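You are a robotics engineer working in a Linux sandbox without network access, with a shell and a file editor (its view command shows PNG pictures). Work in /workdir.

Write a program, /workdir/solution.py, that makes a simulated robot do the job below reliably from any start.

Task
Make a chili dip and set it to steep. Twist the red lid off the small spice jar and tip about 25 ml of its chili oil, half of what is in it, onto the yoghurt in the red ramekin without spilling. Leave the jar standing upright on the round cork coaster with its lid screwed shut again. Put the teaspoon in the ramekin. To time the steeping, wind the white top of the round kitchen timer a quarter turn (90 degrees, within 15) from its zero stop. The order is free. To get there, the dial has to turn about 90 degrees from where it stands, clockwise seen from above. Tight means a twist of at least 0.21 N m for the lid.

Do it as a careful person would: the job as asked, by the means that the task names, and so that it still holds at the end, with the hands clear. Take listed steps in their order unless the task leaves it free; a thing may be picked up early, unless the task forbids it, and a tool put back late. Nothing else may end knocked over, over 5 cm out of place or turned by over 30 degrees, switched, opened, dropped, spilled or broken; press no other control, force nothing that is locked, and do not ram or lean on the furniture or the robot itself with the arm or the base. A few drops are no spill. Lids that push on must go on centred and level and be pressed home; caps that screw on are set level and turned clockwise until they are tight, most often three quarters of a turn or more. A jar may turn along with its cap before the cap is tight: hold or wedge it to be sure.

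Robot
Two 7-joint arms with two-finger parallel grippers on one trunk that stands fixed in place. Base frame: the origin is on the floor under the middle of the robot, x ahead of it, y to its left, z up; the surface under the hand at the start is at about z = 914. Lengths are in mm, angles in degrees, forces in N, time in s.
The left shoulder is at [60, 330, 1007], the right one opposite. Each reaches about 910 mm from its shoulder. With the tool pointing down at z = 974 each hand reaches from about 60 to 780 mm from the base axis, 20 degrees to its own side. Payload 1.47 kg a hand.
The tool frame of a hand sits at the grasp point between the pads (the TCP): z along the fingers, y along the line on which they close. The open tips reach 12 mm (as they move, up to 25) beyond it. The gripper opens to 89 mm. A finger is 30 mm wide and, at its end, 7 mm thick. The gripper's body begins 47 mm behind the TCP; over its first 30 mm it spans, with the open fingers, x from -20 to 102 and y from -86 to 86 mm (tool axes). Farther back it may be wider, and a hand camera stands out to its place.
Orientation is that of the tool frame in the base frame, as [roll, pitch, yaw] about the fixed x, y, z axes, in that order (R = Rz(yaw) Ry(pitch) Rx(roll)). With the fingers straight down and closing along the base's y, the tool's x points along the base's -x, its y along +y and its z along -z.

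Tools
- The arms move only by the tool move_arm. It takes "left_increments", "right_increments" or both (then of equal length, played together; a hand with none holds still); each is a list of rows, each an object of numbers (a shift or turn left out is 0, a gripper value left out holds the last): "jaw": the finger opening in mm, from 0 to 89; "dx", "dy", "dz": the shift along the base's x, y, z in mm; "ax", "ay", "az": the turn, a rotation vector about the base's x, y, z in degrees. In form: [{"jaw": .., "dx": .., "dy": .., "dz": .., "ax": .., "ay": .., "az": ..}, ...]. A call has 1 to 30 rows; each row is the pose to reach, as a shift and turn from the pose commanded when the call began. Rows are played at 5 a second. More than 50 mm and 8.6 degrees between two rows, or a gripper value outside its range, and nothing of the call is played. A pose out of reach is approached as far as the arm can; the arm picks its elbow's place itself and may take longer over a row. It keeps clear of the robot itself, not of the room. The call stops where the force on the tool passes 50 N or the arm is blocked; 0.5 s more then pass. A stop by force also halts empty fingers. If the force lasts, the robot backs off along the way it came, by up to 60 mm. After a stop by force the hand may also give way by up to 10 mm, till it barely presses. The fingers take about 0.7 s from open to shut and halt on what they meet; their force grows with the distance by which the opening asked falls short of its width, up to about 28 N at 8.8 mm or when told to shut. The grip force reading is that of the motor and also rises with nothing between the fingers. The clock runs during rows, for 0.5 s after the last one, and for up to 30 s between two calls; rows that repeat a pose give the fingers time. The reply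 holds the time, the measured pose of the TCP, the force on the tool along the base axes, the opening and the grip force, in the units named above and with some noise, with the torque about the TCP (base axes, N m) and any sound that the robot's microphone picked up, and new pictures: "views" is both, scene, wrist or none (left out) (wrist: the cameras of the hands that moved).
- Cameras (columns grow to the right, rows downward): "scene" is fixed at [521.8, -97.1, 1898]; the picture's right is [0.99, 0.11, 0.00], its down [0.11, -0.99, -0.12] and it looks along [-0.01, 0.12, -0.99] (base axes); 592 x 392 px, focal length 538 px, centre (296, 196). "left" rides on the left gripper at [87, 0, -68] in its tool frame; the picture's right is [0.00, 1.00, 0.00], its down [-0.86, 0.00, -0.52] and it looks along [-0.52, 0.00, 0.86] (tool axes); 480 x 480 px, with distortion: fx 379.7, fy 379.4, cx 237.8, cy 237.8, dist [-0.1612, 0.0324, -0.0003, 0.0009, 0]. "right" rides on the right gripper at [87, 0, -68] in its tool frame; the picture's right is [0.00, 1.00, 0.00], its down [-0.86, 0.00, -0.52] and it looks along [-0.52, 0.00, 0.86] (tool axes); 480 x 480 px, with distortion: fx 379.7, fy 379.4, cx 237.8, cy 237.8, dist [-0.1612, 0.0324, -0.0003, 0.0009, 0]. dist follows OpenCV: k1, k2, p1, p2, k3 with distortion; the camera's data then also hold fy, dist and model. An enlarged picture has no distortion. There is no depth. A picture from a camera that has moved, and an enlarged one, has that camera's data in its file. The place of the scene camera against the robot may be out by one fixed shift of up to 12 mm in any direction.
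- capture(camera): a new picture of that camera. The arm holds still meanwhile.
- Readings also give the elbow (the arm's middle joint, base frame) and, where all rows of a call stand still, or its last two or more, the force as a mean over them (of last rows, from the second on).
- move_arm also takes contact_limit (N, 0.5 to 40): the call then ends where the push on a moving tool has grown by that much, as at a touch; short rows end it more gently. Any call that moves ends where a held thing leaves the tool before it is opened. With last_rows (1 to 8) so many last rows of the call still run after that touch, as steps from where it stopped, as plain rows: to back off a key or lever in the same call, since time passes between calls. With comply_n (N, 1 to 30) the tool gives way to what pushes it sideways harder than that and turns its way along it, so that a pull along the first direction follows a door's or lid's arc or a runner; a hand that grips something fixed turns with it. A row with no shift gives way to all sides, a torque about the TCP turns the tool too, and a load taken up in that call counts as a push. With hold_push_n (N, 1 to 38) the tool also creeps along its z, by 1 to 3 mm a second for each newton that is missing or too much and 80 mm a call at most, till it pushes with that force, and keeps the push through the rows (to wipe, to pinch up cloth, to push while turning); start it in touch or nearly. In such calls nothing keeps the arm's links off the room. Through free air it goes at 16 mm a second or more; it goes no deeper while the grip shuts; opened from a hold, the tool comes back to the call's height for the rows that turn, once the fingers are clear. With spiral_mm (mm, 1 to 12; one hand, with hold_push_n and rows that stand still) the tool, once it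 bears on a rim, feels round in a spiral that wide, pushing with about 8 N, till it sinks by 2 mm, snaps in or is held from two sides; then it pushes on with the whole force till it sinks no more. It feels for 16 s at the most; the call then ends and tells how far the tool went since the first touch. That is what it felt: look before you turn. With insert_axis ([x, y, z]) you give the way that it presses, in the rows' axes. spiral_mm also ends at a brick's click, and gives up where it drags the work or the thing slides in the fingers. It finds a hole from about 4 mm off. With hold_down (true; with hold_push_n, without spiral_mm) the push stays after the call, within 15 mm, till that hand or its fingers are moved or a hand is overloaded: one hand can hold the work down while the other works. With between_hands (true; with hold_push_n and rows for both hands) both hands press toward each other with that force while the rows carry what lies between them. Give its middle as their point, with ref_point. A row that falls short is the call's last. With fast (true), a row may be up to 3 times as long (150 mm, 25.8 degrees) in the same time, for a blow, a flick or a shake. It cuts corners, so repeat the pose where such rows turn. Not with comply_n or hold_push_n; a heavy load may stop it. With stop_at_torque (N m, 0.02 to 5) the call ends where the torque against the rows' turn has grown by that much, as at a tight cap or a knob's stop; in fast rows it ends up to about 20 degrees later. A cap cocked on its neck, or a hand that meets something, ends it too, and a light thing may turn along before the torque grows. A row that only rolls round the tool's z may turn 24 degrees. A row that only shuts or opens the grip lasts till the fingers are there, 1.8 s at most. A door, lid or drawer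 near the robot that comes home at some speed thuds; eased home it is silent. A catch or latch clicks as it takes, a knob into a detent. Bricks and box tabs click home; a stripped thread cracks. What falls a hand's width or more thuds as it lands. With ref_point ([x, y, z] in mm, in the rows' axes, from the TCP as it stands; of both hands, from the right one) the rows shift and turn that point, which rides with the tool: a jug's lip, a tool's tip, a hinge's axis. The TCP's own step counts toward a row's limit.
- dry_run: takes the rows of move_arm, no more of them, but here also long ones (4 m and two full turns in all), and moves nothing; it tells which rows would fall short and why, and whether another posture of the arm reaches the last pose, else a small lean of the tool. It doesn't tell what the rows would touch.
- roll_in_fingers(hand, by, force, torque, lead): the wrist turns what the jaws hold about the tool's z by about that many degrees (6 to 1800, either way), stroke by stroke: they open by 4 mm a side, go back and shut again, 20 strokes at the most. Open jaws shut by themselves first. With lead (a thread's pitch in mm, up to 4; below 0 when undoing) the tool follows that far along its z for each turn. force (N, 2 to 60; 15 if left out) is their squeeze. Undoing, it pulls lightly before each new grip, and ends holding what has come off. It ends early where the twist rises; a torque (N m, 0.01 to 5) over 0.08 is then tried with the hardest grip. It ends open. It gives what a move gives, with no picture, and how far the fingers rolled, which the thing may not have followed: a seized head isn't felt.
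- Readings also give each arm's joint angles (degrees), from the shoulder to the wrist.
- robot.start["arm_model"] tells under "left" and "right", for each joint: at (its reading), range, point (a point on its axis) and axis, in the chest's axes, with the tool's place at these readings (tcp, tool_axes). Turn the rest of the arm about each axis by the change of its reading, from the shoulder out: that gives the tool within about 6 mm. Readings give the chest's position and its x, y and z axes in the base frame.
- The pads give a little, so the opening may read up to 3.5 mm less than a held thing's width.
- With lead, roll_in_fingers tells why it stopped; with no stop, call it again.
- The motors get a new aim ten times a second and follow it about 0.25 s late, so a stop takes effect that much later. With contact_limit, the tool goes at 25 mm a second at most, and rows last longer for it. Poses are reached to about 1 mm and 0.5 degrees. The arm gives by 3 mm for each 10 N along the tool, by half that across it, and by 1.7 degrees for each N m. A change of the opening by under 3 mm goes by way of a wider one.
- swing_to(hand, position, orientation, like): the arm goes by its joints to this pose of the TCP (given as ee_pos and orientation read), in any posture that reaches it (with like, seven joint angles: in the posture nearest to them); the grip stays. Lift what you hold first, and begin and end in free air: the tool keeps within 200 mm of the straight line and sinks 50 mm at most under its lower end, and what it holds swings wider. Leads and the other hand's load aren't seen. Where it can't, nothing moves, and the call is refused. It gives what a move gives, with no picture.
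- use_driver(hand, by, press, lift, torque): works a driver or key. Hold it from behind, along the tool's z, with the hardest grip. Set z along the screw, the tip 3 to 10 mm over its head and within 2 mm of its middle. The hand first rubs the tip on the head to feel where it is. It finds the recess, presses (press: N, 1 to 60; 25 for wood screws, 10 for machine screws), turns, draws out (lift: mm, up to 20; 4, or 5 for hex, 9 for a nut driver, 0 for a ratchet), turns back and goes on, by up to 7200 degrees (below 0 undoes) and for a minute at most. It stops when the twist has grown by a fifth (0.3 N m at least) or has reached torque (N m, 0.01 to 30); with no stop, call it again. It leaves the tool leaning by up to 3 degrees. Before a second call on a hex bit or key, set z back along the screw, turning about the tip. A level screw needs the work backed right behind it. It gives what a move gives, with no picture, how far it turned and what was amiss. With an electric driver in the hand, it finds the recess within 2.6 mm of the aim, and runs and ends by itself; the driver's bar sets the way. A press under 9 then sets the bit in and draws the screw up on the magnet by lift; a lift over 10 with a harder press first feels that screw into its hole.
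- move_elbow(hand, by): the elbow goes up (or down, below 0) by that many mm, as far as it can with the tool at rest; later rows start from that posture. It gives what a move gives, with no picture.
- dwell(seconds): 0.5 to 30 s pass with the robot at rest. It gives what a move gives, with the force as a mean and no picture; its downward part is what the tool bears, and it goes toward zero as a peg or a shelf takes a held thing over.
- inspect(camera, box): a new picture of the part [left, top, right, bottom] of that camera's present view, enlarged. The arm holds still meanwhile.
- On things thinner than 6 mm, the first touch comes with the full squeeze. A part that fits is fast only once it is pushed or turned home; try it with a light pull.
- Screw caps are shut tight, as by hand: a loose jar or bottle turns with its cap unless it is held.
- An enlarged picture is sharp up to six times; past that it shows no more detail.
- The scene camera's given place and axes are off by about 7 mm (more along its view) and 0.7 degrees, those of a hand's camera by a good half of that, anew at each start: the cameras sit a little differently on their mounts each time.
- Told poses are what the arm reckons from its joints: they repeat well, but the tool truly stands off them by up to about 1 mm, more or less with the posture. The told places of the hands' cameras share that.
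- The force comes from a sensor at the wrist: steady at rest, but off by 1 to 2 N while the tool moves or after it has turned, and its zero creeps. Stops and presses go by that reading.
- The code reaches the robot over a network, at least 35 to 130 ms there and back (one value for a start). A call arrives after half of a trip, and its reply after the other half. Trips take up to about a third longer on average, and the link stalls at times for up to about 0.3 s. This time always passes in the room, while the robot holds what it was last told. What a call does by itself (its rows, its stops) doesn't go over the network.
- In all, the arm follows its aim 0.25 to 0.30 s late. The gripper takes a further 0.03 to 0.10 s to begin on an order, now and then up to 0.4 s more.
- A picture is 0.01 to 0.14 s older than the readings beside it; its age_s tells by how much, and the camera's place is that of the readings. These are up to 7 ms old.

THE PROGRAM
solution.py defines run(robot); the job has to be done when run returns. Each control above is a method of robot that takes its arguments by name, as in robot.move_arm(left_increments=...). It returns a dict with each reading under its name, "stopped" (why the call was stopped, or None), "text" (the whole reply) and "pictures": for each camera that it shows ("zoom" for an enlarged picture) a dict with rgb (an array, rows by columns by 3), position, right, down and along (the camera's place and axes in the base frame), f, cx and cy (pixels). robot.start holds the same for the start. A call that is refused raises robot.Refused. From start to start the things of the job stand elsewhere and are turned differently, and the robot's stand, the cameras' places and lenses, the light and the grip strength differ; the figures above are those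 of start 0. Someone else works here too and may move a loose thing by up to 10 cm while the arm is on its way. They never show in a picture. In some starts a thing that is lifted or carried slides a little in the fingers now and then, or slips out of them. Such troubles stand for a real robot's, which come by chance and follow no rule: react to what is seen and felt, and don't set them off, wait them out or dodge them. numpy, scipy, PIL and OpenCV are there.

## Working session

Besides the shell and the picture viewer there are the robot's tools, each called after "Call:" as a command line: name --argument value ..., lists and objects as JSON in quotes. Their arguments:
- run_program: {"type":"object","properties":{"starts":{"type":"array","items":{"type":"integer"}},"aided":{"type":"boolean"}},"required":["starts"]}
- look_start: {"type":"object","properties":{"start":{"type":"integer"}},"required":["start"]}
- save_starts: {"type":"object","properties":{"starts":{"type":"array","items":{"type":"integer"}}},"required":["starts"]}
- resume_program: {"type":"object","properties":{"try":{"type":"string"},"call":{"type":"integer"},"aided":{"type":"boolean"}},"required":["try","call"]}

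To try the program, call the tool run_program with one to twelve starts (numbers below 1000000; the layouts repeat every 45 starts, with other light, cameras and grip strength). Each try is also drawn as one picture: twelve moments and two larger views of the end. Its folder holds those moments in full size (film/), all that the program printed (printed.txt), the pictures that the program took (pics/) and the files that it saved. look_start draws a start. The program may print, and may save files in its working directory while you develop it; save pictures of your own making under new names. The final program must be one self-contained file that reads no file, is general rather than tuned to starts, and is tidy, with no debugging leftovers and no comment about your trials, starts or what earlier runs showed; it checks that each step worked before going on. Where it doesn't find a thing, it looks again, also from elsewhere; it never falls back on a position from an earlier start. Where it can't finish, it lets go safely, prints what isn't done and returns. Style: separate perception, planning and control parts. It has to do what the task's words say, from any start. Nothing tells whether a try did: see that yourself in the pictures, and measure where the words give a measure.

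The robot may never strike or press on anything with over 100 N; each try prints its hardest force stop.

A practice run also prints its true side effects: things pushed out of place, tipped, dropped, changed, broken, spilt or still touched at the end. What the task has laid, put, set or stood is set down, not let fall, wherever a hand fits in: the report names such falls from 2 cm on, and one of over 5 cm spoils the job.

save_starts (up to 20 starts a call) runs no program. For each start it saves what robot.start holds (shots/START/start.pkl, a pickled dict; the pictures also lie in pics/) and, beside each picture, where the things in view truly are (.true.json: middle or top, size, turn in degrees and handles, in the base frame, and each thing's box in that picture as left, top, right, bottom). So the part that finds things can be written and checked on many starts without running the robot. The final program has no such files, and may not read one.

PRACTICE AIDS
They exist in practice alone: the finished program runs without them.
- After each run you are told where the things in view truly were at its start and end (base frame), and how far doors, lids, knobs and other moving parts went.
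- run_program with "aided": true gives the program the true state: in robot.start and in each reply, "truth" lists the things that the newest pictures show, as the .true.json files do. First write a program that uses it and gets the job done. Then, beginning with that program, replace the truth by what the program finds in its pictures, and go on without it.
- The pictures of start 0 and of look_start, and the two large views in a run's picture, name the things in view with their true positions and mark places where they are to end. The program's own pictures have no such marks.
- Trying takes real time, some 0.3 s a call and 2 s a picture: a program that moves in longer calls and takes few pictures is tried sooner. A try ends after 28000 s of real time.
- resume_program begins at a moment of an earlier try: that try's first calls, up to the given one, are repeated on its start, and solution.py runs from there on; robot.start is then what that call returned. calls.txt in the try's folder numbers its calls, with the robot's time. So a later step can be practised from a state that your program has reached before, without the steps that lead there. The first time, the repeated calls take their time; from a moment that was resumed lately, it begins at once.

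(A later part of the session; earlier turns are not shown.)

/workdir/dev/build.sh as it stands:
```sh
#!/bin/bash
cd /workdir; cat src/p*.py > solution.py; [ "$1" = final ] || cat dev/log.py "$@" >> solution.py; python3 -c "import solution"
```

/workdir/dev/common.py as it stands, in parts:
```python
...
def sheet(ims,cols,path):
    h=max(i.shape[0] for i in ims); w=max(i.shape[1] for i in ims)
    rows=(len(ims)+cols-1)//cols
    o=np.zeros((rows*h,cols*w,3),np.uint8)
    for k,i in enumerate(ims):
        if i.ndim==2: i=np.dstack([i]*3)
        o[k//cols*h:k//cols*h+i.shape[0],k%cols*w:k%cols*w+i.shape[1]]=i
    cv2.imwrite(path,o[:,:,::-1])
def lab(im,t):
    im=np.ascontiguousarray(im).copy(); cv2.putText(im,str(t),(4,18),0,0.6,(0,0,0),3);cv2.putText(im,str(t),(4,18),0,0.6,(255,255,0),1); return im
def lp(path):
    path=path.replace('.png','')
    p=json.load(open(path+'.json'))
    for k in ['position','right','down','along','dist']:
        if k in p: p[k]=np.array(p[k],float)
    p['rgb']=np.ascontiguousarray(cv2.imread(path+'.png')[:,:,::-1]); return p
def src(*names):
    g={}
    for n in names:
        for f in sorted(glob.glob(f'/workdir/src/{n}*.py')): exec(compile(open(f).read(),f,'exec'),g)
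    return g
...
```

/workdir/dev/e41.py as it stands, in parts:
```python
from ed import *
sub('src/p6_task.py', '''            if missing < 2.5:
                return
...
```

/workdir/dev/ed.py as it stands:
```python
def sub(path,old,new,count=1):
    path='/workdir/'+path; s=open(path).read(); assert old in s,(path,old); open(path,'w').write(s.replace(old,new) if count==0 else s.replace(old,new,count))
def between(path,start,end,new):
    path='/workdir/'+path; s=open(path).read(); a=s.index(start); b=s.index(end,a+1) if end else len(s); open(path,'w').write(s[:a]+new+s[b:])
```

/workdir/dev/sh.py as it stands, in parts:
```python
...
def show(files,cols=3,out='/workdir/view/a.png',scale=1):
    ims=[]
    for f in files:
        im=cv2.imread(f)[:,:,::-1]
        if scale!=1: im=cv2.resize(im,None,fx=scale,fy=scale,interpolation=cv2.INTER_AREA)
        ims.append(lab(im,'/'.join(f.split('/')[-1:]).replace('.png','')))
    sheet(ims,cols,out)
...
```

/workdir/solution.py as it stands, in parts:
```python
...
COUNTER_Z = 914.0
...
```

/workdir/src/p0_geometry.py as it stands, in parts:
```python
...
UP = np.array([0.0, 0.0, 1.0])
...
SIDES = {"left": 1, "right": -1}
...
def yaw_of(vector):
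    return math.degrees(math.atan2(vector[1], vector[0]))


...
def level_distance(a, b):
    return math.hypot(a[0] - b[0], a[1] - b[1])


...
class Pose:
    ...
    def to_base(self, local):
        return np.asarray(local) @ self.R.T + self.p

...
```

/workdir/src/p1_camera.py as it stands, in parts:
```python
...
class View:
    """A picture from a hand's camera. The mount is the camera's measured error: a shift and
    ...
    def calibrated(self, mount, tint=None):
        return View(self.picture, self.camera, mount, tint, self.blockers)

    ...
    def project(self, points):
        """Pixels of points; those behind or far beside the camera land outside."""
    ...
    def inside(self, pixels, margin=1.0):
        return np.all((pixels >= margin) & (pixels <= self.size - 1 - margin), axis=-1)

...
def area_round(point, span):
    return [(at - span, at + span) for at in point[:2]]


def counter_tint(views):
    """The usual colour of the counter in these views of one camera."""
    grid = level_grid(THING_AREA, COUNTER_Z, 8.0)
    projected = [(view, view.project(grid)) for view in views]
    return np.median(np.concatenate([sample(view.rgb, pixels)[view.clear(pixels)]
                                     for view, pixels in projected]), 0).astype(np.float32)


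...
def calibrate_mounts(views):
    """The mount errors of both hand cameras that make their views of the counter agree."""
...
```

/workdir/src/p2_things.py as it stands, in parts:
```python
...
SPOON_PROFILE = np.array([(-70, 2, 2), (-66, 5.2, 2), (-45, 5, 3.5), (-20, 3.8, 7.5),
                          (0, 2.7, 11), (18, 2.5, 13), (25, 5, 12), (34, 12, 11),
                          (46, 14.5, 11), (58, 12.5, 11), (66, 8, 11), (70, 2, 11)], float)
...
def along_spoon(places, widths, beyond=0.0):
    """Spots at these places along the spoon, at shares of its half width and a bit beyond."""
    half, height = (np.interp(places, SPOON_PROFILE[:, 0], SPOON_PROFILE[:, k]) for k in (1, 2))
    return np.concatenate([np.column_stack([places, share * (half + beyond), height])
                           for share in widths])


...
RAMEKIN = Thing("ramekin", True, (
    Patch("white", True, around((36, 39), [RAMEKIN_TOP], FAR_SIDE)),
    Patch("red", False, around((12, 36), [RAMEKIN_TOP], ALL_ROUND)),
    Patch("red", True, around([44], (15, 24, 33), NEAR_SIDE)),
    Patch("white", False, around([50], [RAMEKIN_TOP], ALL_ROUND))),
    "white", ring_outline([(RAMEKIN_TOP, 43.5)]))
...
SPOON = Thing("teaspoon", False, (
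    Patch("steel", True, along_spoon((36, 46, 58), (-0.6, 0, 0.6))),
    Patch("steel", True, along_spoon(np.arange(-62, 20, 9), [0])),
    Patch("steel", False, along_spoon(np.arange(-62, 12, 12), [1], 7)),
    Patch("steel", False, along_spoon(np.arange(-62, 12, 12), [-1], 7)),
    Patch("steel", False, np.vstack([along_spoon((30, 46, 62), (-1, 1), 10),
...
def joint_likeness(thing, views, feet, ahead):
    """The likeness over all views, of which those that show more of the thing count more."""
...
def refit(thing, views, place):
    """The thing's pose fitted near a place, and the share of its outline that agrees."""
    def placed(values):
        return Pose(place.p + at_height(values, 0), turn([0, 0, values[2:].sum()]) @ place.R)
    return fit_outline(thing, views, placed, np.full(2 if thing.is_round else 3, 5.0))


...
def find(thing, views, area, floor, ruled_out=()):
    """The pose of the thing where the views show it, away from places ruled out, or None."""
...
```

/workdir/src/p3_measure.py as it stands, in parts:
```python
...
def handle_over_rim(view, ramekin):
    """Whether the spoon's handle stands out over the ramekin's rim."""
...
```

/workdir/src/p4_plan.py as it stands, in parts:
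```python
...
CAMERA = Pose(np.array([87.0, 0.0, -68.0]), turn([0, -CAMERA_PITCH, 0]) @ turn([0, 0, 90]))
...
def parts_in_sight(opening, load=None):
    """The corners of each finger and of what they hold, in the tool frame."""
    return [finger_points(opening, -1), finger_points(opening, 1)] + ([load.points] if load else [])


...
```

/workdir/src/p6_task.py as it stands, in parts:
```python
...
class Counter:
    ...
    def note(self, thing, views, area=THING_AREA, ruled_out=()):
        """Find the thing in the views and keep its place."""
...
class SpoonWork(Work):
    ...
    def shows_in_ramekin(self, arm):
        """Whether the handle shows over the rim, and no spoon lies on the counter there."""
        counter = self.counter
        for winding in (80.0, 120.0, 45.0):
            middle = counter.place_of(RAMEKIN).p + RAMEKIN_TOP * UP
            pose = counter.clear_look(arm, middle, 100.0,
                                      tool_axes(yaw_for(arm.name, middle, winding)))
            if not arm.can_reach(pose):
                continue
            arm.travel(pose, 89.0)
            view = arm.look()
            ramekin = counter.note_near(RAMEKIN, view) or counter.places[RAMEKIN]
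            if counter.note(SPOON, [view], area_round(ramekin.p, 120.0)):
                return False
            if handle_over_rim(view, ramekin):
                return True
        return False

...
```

View /workdir/runs/036_start1038/film.png

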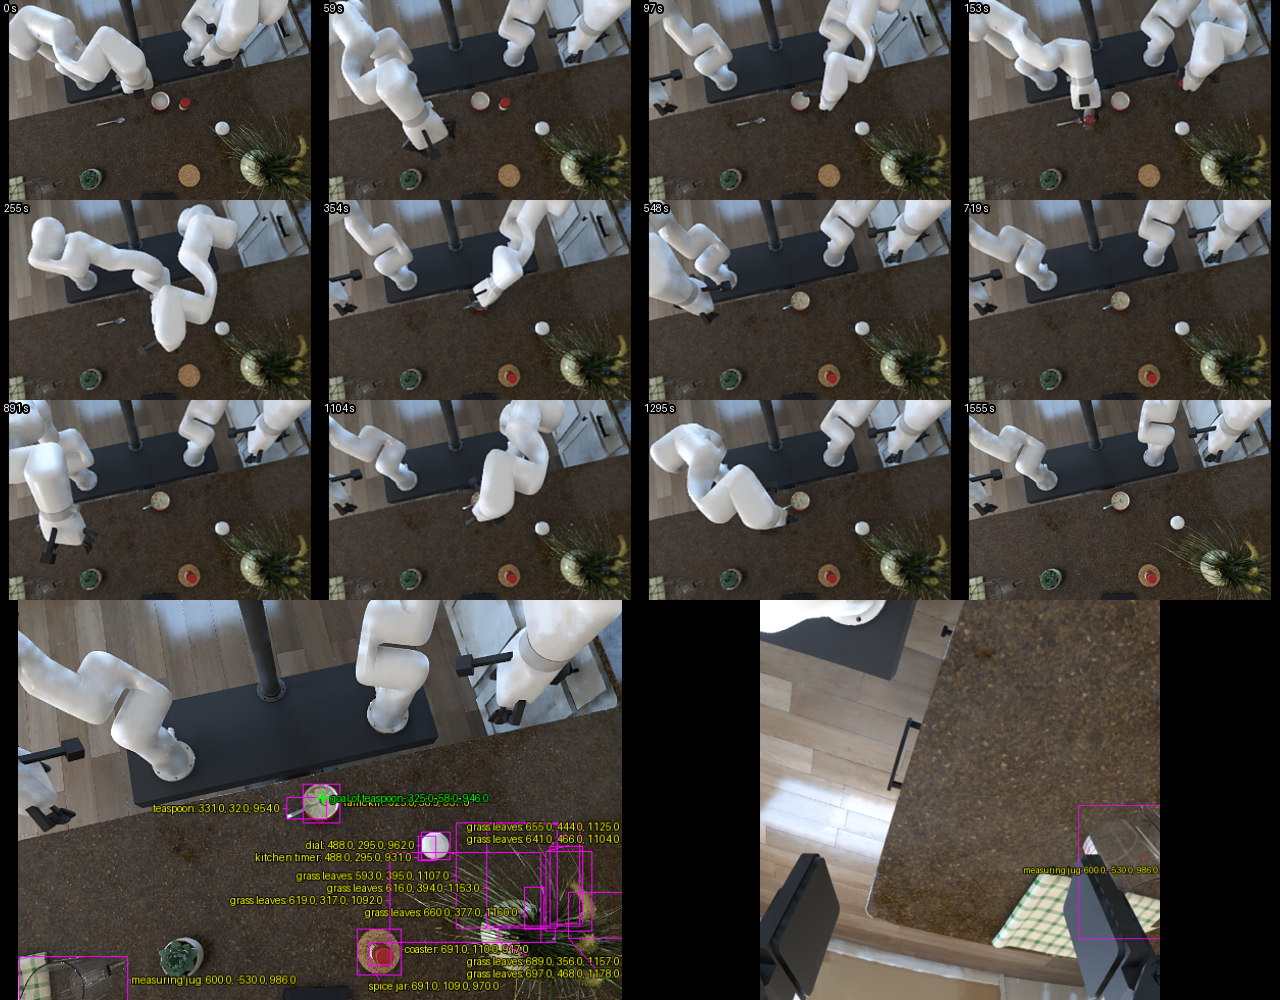

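```bash
cd /workdir; ls runs/036_start1038/pics | grep png | sed -n 28,50p | tr '\n' ' '; echo; grep -n "capture\|inspect" runs/036_start1038/calls.txt | awk '{print NR": "$1,$2}' | sed -n 28,52p | tr '\n' ';'; echo; cat dev/pk.py; cat dev/hd.py; cat src/p1_camera.py | sed -n 1,140p
```

```text
139_right.png 142_left.png 167_right.png 181_left.png 184_left.png 193_left.png 198_left.png 203_left.png 211_left.png 215_left.png 219_left.png 222_left.png 232_left.png 241_left.png 247_left.png 251_left.png 256_left.png 260_left.png 266_left.png 270_left.png 273_left.png 276_left.png 279_left.png 
28: 149:149 283.7;29: 152:152 288.9;30: 160:160 301.0;31: 165:165 310.9;32: 169:169 318.1;33: 177:177 332.2;34: 180:180 336.8;35: 184:184 341.6;36: 187:187 346.4;37: 196:196 364.1;38: 204:204 374.5;39: 210:210 386.9;40: 214:214 390.3;41: 218:218 393.8;42: 222:222 397.3;43: 228:228 410.5;44: 231:231 415.8;45: 234:234 420.8;46: 237:237 424.3;47: 240:240 429.4;48: 244:244 439.5;49: 248:248 446.8;50: 251:251 452.2;51: 254:254 457.1;52: 257:257 460.6;
# show pictures by my call number: pk.py run:n run:n ...
import sys
from hd import *
from sh import show
def fileof(run,n):
    run='/workdir/runs/'+run; D=pickle.load(open(run+'/dev.pkl','rb'))
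    files=sorted((f for f in glob.glob(run+'/pics/*.png') if not os.path.basename(f).startswith('000')),key=lambda f:int(os.path.basename(f).split('_')[0]))
    return files[sorted(D['shots']).index(n)]
if __name__=='__main__':
    a=sys.argv[1:]; cols=int(a[0]); sc=float(a[1])
    show([fileof(x.split(':')[0],int(n)) for x in a[2:] for n in x.split(':')[1].split(',')],cols,scale=sc)
# in-hand data: (run, n, view, truth dict, last readings)
from common import *
import re
def shots(run,G):
    D=pickle.load(open(run+'/dev.pkl','rb'))
    files=sorted((f for f in glob.glob(run+'/pics/*.png') if not os.path.basename(f).startswith('000')),key=lambda f:int(os.path.basename(f).split('_')[0]))
    out=[]
    for f,(n,s) in zip(files,sorted(D['shots'].items())):
        if s is None: continue
        m,t=D['optics'][s['camera']]
        v=G['View'](lp(f),s['camera'],m,t); v.file=f
        out.append((n,v,{t['name']:t for t in s['truth']},s['last'],s))
    return out
def pose_of(G,last,h):
    from scipy.spatial.transform import Rotation
    return G['Pose'](np.array(last[h+'_ee_pos']),Rotation.from_euler('xyz',last[h+'_orientation'],degrees=True).as_matrix())

# ======================================================================================
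# Perception: cameras
# ======================================================================================

COUNTER_Z = 914.0
WORK_AREA = ((180.0, 940.0), (-560.0, 560.0))
THING_AREA = ((230.0, 880.0), (-500.0, 530.0))


def ramp(values, low, high):
    return np.clip((values - low) / (high - low), 0.0, 1.0)


class View:
    """A picture from a hand's camera. The mount is the camera's measured error: a shift and
    a rotation vector along its own axes. The tint is the counter's colour in that camera.
    Each blocker holds the corners of something in the way: a finger or what it holds."""

    def __init__(self, picture, camera, mount=None, tint=None, blockers=()):
        self.picture, self.camera, self.rgb = picture, camera, picture["rgb"]
        self.tint, self.blockers = tint, blockers
        told = np.column_stack([picture["right"], picture["down"], picture["along"]])
        mount = np.zeros(6) if mount is None else mount
        self.position = np.asarray(picture["position"], float) + told @ mount[:3]
        self.axes = told @ turn(mount[3:])
        self.focal = np.array([picture["f"], picture.get("fy", picture["f"])], float)
        self.centre = np.array([picture["cx"], picture["cy"]], float)
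        self.lens = np.asarray(picture.get("dist", np.zeros(5)), float)
        self.size = np.array(self.rgb.shape[1::-1])

    def calibrated(self, mount, tint=None):
        return View(self.picture, self.camera, mount, tint, self.blockers)

    def blocked(self):
        mask = np.zeros(self.rgb.shape[:2], np.uint8)
        for corners in self.blockers:
            cv2.fillConvexPoly(mask, cv2.convexHull(self.project(corners).astype(np.int32)), 255)
        return cv2.dilate(mask, np.ones((21, 21), np.uint8))

    def colours(self):
        """How much each pixel looks like each material, from 0 to 1."""
        def shades(blur):
            smooth = cv2.GaussianBlur(self.rgb.astype(np.float32), (0, 0), blur)
            red, green, blue = np.moveaxis(np.log((smooth + 8) / (self.tint + 8)), -1, 0)
            return green, red - green, blue - green

        light, warm, cool = shades(0.6)
        maps = {"red": ramp(warm, 0.25, 0.6),
                "white": ramp(light, 0.4, 0.8) * ramp(warm, 0.3, 0.0) * ramp(cool, -0.1, 0.05),
                "steel": np.maximum(ramp(light, 0.25, 0.7), ramp(cool - warm, 0.15, 0.35))}
        maps["jar"] = np.maximum(maps["red"], maps["white"])
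        maps["oil"] = np.maximum(ramp(light, 0.35, -0.15), ramp(warm, 0.1, 0.3))
        maps["leaves"] = cv2.blur(ramp(warm, -0.08, -0.2) * ramp(cool, 0.12, 0.02), (25, 25))
        light, warm, cool = shades(1.5)
        maps["cork"] = (ramp(light, 0.25, 0.6) * ramp(cool, 0.08, 0.0)
                        * ramp(warm, 0.35, 0.2) * ramp(warm, -0.15, -0.07))
        maps["counter"] = (ramp(np.abs(light), 0.6, 0.35) * ramp(np.abs(warm), 0.25, 0.12)
                           * ramp(np.abs(cool), 0.3, 0.18))
        return {name: image.astype(np.float32) for name, image in maps.items()}

    def project(self, points):
        """Pixels of points; those behind or far beside the camera land outside."""
        local = (np.asarray(points, float) - self.position) @ self.axes
        depth = np.maximum(local[..., 2], 1.0)
        x = np.clip(local[..., 0] / depth, -1.3, 1.3)
        y = np.clip(local[..., 1] / depth, -1.3, 1.3)
        k1, k2, p1, p2, k3 = self.lens
        r2 = x * x + y * y
        radial = 1 + r2 * (k1 + r2 * (k2 + r2 * k3))
        pixels = np.stack([x * radial + 2 * p1 * x * y + p2 * (r2 + 2 * x * x),
                           y * radial + 2 * p2 * x * y + p1 * (r2 + 2 * y * y)], -1)
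        return np.where(local[..., 2:] > 1.0, pixels * self.focal + self.centre, -1e3)

    def local_rays(self, pixels):
        pixels = np.asarray(pixels, float)
        flat = ((pixels - self.centre) / self.focal).reshape(-1, 1, 2)
        ideal = cv2.undistortPoints(flat, np.eye(3), self.lens).reshape(pixels.shape)
        return np.concatenate([ideal, np.ones(pixels.shape[:-1] + (1,))], -1)

    def on_level(self, pixels, z):
        """Where the rays through these pixels meet the level plane at height z."""
        rays = self.local_rays(pixels) @ self.axes.T
        return self.position + rays * (z - self.position[2]) / np.minimum(rays[..., 2:], -1e-3)

    def mm_per_pixel(self, point):
        return np.linalg.norm(np.asarray(point) - self.position) / self.focal[0]

    def inside(self, pixels, margin=1.0):
        return np.all((pixels >= margin) & (pixels <= self.size - 1 - margin), axis=-1)

    def clear(self, pixels):
        """Whether pixels are in the picture with nothing of the hand's in the way."""
        return self.inside(pixels) & (sample(self.blocked, pixels) == 0)

    def read(self, colour, points):
        """A colour map's values at these points, and which of the points are in view."""
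        pixels = self.project(points)
        return sample(self.colours[colour], pixels), self.clear(pixels)


def sample(image, pixels):
    grid = np.asarray(pixels, np.float32).reshape(-1, pixels.shape[-2], 2)
    values = cv2.remap(image, grid, None, cv2.INTER_LINEAR, borderMode=cv2.BORDER_REPLICATE)
    return values.reshape(pixels.shape[:-1] + image.shape[2:])


def level_grid(area, z, cell):
    """Points of a level plane; the first index runs along x and the second along y."""
    x, y = np.meshgrid(np.arange(*area[0], cell), np.arange(*area[1], cell), indexing="ij")
    return np.stack([x, y, np.full_like(x, z)], -1)


def area_round(point, span):
    return [(at - span, at + span) for at in point[:2]]


def counter_tint(views):
    """The usual colour of the counter in these views of one camera."""
    grid = level_grid(THING_AREA, COUNTER_Z, 8.0)
    projected = [(view, view.project(grid)) for view in views]
    return np.median(np.concatenate([sample(view.rgb, pixels)[view.clear(pixels)]
                                     for view, pixels in projected]), 0).astype(np.float32)


def counter_texture(view, grid):
    """The fine pattern of the picture laid onto the counter's plane, and where it is sharp."""
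    pixels = view.project(grid)
    grey = np.log(view.rgb.astype(np.float32).mean(2) + 20)
    flat = sample(grey, pixels)
    pattern = cv2.GaussianBlur(flat, (0, 0), 0.8) - cv2.GaussianBlur(flat, (0, 0), 3.0)
    sight = view.position - grid
    steep = sight[..., 2] > 0.5 * np.linalg.norm(sight, axis=-1)
    return pattern, view.clear(pixels) & steep


def parabola_peak(before, at, after):
    return 0.5 * (before - after) / np.minimum(before - 2 * at + after, -1e-9)
```

```bash
cd /workdir/dev; cat sh.py; cat common.py; python3 - <<'EOF'
from sh import show
P='/workdir/runs/036_start1038/pics/'
show([P+f'{n}_left.png' for n in (222,232,241,247,251,256,260,266)],4,scale=0.8)
EOF
sed -n 255,330p /workdir/runs/036_start1058/calls.txt | tr '\n' ';'
```

```text
import sys,glob,cv2
from common import *
def show(files,cols=3,out='/workdir/view/a.png',scale=1):
    ims=[]
    for f in files:
        im=cv2.imread(f)[:,:,::-1]
        if scale!=1: im=cv2.resize(im,None,fx=scale,fy=scale,interpolation=cv2.INTER_AREA)
        ims.append(lab(im,'/'.join(f.split('/')[-1:]).replace('.png','')))
    sheet(ims,cols,out)
if __name__=='__main__':
    show(sys.argv[3:],int(sys.argv[1]),scale=float(sys.argv[2]))
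import pickle, json, glob, os, numpy as np, cv2
def starts(): return sorted(int(os.path.basename(p)) for p in glob.glob('/workdir/shots/*') if os.path.exists(p+'/start.pkl'))
def load(s): return pickle.load(open(f'/workdir/shots/{s}/start.pkl','rb'))
def truth(s):
    T={}
    for c in ['scene','left','right']:
        for t in json.load(open(f'/workdir/shots/{s}/pics/000_{c}.true.json'))['things']:
            T.setdefault(t['name'],t)
    return T
def sheet(ims,cols,path):
    h=max(i.shape[0] for i in ims); w=max(i.shape[1] for i in ims)
    rows=(len(ims)+cols-1)//cols
    o=np.zeros((rows*h,cols*w,3),np.uint8)
    for k,i in enumerate(ims):
        if i.ndim==2: i=np.dstack([i]*3)
        o[k//cols*h:k//cols*h+i.shape[0],k%cols*w:k%cols*w+i.shape[1]]=i
    cv2.imwrite(path,o[:,:,::-1])
def lab(im,t):
    im=np.ascontiguousarray(im).copy(); cv2.putText(im,str(t),(4,18),0,0.6,(0,0,0),3);cv2.putText(im,str(t),(4,18),0,0.6,(255,255,0),1); return im
def lp(path):
    path=path.replace('.png','')
    p=json.load(open(path+'.json'))
    for k in ['position','right','down','along','dist']:
        if k in p: p[k]=np.array(p[k],float)
    p['rgb']=np.ascontiguousarray(cv2.imread(path+'.png')[:,:,::-1]); return p
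def src(*names):
    g={}
    for n in names:
        for f in sorted(glob.glob(f'/workdir/src/{n}*.py')): exec(compile(open(f).read(),f,'exec'),g)
    return g
def runviews(run,G,mounts=None):
    V=[]
    for f in sorted(glob.glob(run+'/pics/*.png')):
        cam=f.split('_')[-1][:-4]
        v=G['View'](lp(f),cam,None if mounts is None else mounts.get(cam)); v.file=f; V.append(v)
    return V
255 530.8 s capture;256 535.0 s move_arm;257 536.2 s dwell;258 536.3 s capture;259 538.1 s move_arm;260 539.2 s dwell;261 542.6 s move_arm;262 545.7 s move_arm;263 546.8 s move_arm;264 547.7 s move_arm;265 548.9 s dwell;266 549.8 s move_arm;267 550.9 s dwell;268 554.6 s move_arm;269 557.7 s move_arm;270 561.6 s move_arm;271 562.9 s move_arm;272 566.6 s move_arm;273 567.7 s dwell;274 568.6 s move_arm;275 569.8 s dwell;276 571.1 s dwell;277 572.8 s move_arm;278 574.1 s dwell;279 575.0 s move_arm;280 576.4 s dwell;281 577.2 s move_arm;282 578.6 s dwell;283 582.5 s move_arm;284 583.9 s dwell;285 585.2 s move_arm;286 586.5 s dwell;287 587.6 s move_arm;288 589.0 s dwell;289 590.3 s dwell;290 591.6 s dwell;291 591.8 s capture;292 593.2 s move_arm;293 594.7 s move_arm;294 595.6 s move_arm;295 597.3 s move_arm;296 598.8 s move_arm;297 600.5 s move_arm;298 602.8 s move_arm;299 607.5 s move_arm;300 607.6 s dry_run;301 610.9 s move_arm;302 612.1 s dwell;303 612.2 s capture;304 615.4 s move_arm;305 616.5 s dwell;306 616.7 s capture;307 617.6 s move_arm;308 622.3 s move_arm;309 623.5 s move_arm;310 625.0 s move_arm;311 626.5 s move_arm;312 628.0 s move_arm;313 629.1 s dwell;314 629.3 s capture;315 633.1 s move_arm;316 633.3 s dry_run;317 637.1 s move_arm;318 638.3 s dwell;319 638.4 s capture;320 640.2 s move_arm;321 644.7 s move_arm;322 645.9 s dwell;323 646.0 s capture;324 647.9 s move_arm;325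 651.7 s move_arm;326 652.6 s move_arm;327 654.1 s move_arm;328 654.3 s dry_run;329 659.7 s move_arm;330 660.9 s dwell;
```

View /workdir/view/a.png

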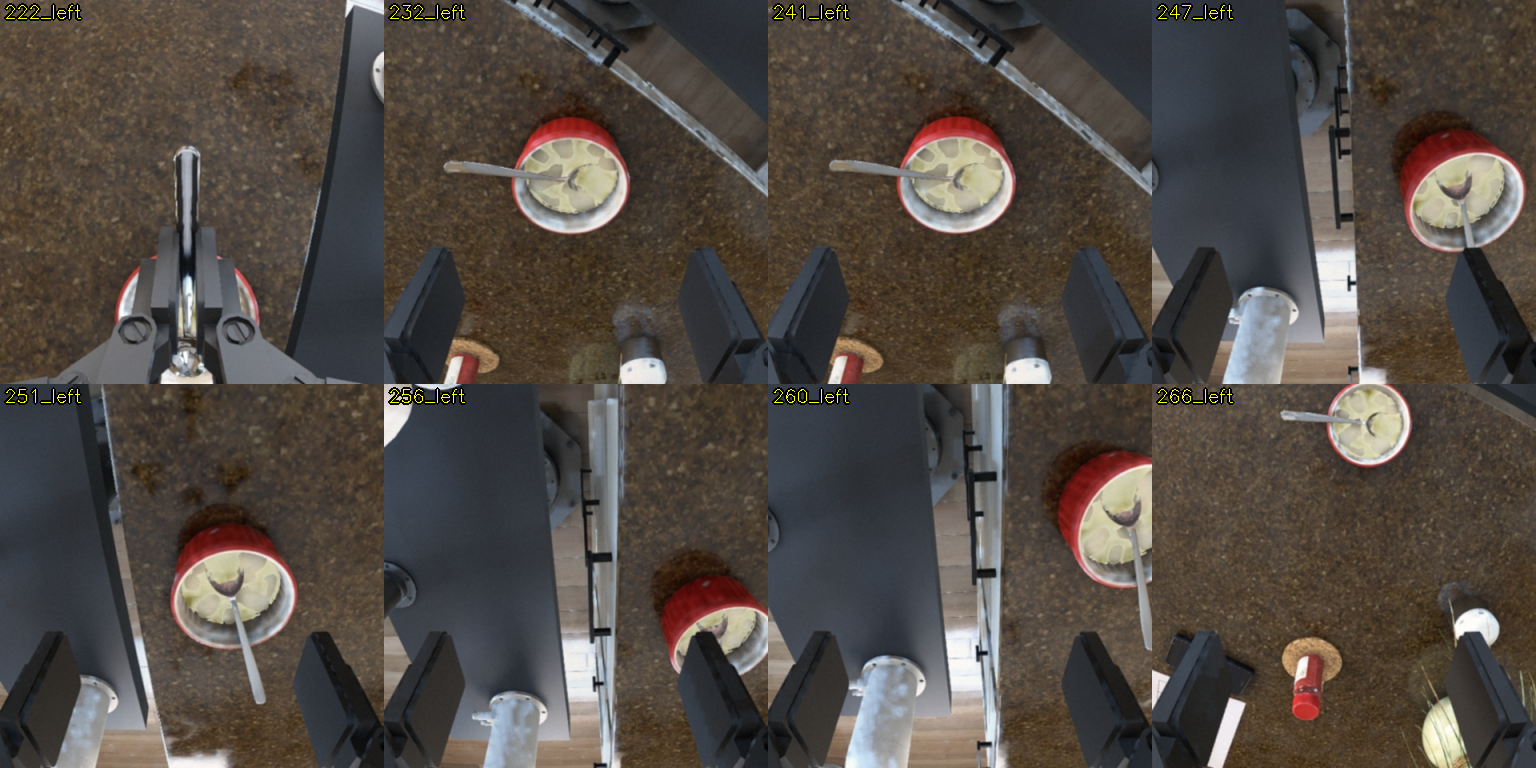

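```bash
cd /workdir/dev; cat > ua.py <<'EOF'
# views of an unaided run, calibrated as the program does
from common import *
G=src('p0','p1','p2','p3','p4'); globals().update({k:v for k,v in G.items() if not k.startswith('__')})
def views_of(run,opening=89.0):
    files=sorted((f for f in glob.glob(f'/workdir/runs/{run}/pics/*.png') if not os.path.basename(f).startswith('000')),key=lambda f:int(os.path.basename(f).split('_')[0]))
    V=[]
    for f in files:
        cam=f.split('_')[-1][:-4]
        if cam not in SIDES: V.append(None); continue
        p=lp(f); C=Pose(p['position'],np.column_stack([p['right'],p['down'],p['along']]))
        R=C.R@CAMERA.R.T; T=Pose(C.p-R@CAMERA.p,R)
        v=View(p,cam,None,None,[T.to_base(x) for x in parts_in_sight(opening)]); v.file=f; V.append(v)
    mounts=calibrate_mounts(V[:12]); tints={c:counter_tint([v for v in V[:12] if v.camera==c]) for c in SIDES}
    out={}
    for v in V:
        if v is not None:
            w=v.calibrated(mounts[v.camera],tints[v.camera]); w.file=v.file; out[int(os.path.basename(v.file).split('_')[0])]=w
    return out
EOF
cat > t50.py <<'EOF'
from ua import *
import sys
np.set_printoptions(precision=1,suppress=True)
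for run,ram in (('036_start1038',(325,58)),('036_start1058',(418,-209))):
    V=views_of(run); c=np.array([*ram,914.0]); print(run)
    for n,v in V.items():
        if n<200: continue
        px=v.project(c+46*UP)
        if not v.inside(px,150) or np.linalg.norm(v.position-c)>340: continue
        r=find(RAMEKIN,[v],area_round(c,140),914.0)
        if not r: continue
        s=find(SPOON,[v],area_round(r.p,120),914.0)
        d=s and min(level_distance(q,r.p) for q in s.to_base(along_spoon(SPOON_PROFILE[:,0],[0])))
        print(n,v.camera,r.p,'spoon',s and (s.p,round(yaw_of(s.R[:,0])),round(d)),'handle',handle_over_rim(v,r))
EOF
python3 t50.py
```

```text
036_start1038
232 left [326.  58. 914.] spoon (array([233.2,  66.3, 914. ]), -93, 93) handle True
241 left [325.8  58.3 914. ] spoon (array([233.5,  66.5, 914. ]), -93, 93) handle True
251 left [325.3  55.  914. ] spoon None handle True
447 left [325.9  58.1 914. ] spoon (array([235.9,  62.8, 914. ]), -92, 90) handle True
458 left [325.3  55.5 914. ] spoon None handle True
659 left [325.8  58.2 914. ] spoon (array([233.2,  66.3, 914. ]), -93, 93) handle True
669 left [325.3  55.5 914. ] spoon None handle True
860 left [325.8  58.1 914. ] spoon None handle True
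036_start1058
391 right [ 418.7 -209.7  914. ] spoon (array([ 473. , -310.3,  914. ]), 121, 44) handle True
399 right [ 418.7 -209.8  914. ] spoon (array([ 473.3, -310.3,  914. ]), 121, 45) handle True
601 right [ 418.7 -209.9  914. ] spoon (array([ 478.8, -309.4,  914. ]), 118, 46) handle True
800 right [ 418.6 -209.8  914. ] spoon None handle True
```

```bash
cd /workdir/dev; cat > t51.py <<'EOF'
from ua import *
np.set_printoptions(precision=1,suppress=True)
def score(v,s):
    _,a=refit(SPOON,[v],s); return round(a,2), round(float(joint_likeness(SPOON,[v],s.p[None],s.R.T[:1])[0]),2)
T={1035:((716,-131),(426,-172)),1038:((366,-201),(325,58)),1041:((607,-74),(437,-209)),1043:((676,-97),(567,-185)),1046:((595,-195),(405,-1)),1053:((510,-22),(349,24)),1054:((624,118),(430,-209)),1055:((697,-152),(381,-36)),1058:((594,-100),(418,-209)),1059:((434,-21),(423,-168)),1060:((596,-127),(334,-160)),1061:((659,-45),(448,-20))}
for st,(sp,ram) in T.items():
    V=views_of(f'036_start{st}'); c=np.array([*ram,914.0]); q=np.array([*sp,914.0]); true=[]; false=[]
    for n,v in V.items():
        if v.inside(v.project(q),110) and np.linalg.norm(v.position-q)<380:
            s=find(SPOON,[v],area_round(q,100),914.0)
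            if s and level_distance(s.p,q)<10: true.append(score(v,s))
        if n>200 and v.inside(v.project(c+46*UP),120) and np.linalg.norm(v.position-c)<340:
            s=find(SPOON,[v],area_round(c,120),914.0)
            if s and level_distance(s.p,q)>10: false.append((n,score(v,s)))
    print(st,'true',[tuple(map(float,t)) for t in true],'false',[(n,tuple(map(float,t))) for n,t in false])
EOF
python3 t51.py; python3 - <<'EOF'
from sh import show
P='/workdir/runs/036_start1058/pics/'
show([P+f'{n}_right.png' for n in (391,601,800)],3,scale=1)
EOF
```

```text
1035 true [(0.89, 0.58), (0.84, 0.35)] false []
1038 true [(0.86, 0.69), (0.85, 0.31)] false [(232, (0.53, 0.35)), (447, (0.54, 0.35)), (659, (0.46, 0.39)), (860, (0.56, 0.3))]
1041 true [] false []
1043 true [(0.84, 0.58), (0.84, 0.24)] false []
1046 true [(0.74, 0.41)] false []
1053 true [(0.84, 0.68), (0.8, 0.55), (0.97, 0.42), (0.98, 0.41), (0.95, 0.39), (0.98, 0.37), (0.88, 0.6), (0.72, 0.58)] false [(224, (0.46, 0.33))]
1054 true [(0.52, 0.25), (0.73, 0.62)] false []
1055 true [(0.87, 0.6), (0.7, 0.42)] false []
1058 true [(0.88, 0.56), (0.76, 0.57)] false [(399, (0.37, 0.35)), (601, (0.44, 0.3))]
1059 true [(0.91, 0.55), (0.83, 0.52)] false []
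1060 true [(0.92, 0.57), (0.86, 0.63)] false []
1061 true [(0.92, 0.59), (0.87, 0.3)] false []
```

View /workdir/view/a.png

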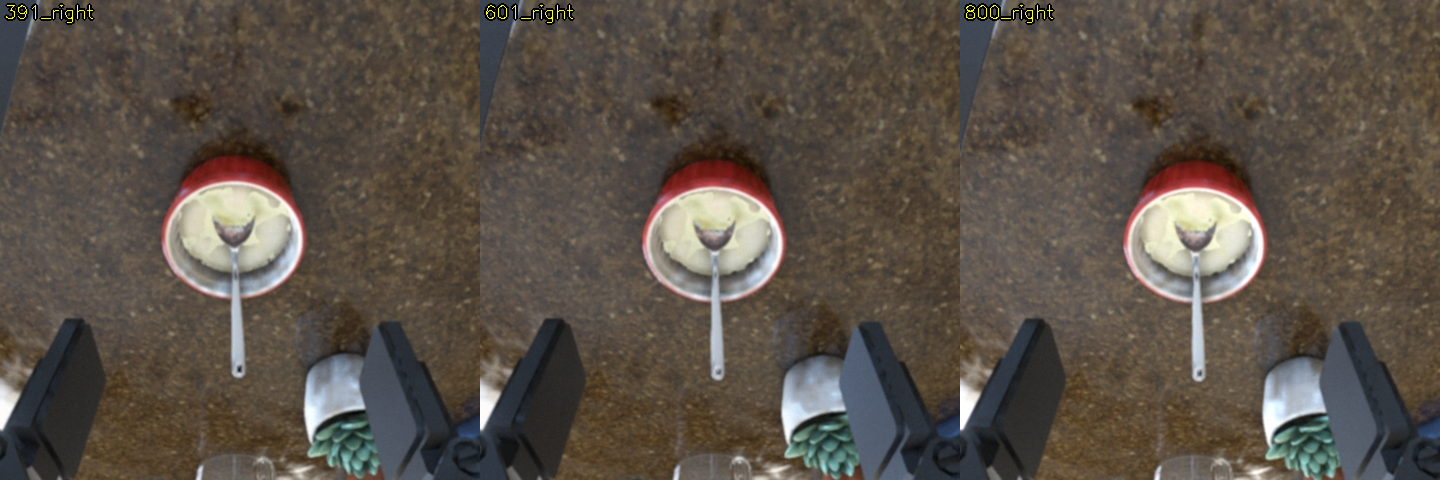

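```bash
cd /workdir; cat > dev/e42.py <<'EOF'
from ed import *
sub('src/p6_task.py', '''        """Whether the handle shows over the rim, and no spoon lies on the counter there."""''',
'''        """Whether the handle shows over the rim, and no spoon plainly lies on the counter there."""''')
sub('src/p6_task.py', '''            if counter.note(SPOON, [view], area_round(ramekin.p, 120.0)):
                return False
''', '''            lying = find(SPOON, [view], area_round(ramekin.p, 120.0), COUNTER_Z)
            if lying and refit(SPOON, [view], lying)[1] > 0.65:
                counter.places[SPOON] = lying
                return False
''')
EOF
cd dev && python3 e42.py && cd .. && dev/build.sh final && awk 'length>100' solution.py
cat > dev/ends.py <<'EOF'
# per try: last scene picture, the jar just set on the coaster, the last look at the ramekin, the dial
import sys,re
from common import *
b=sys.argv[1]; ims=[]
for d in sorted(glob.glob(f'/workdir/runs/{b}_start*'),key=lambda d:int(d.split('start')[1])):
    f=sorted(glob.glob(d+'/film/*.png'))[-1]; im=cv2.imread(f)[:,:,::-1]
    ims.append(lab(im,d.split('start')[1]))
print(ims[0].shape)
sheet(ims,3,'/workdir/view/a.png')
EOF
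cd dev; python3 ends.py 036
```

```text
(400, 640, 3)
```

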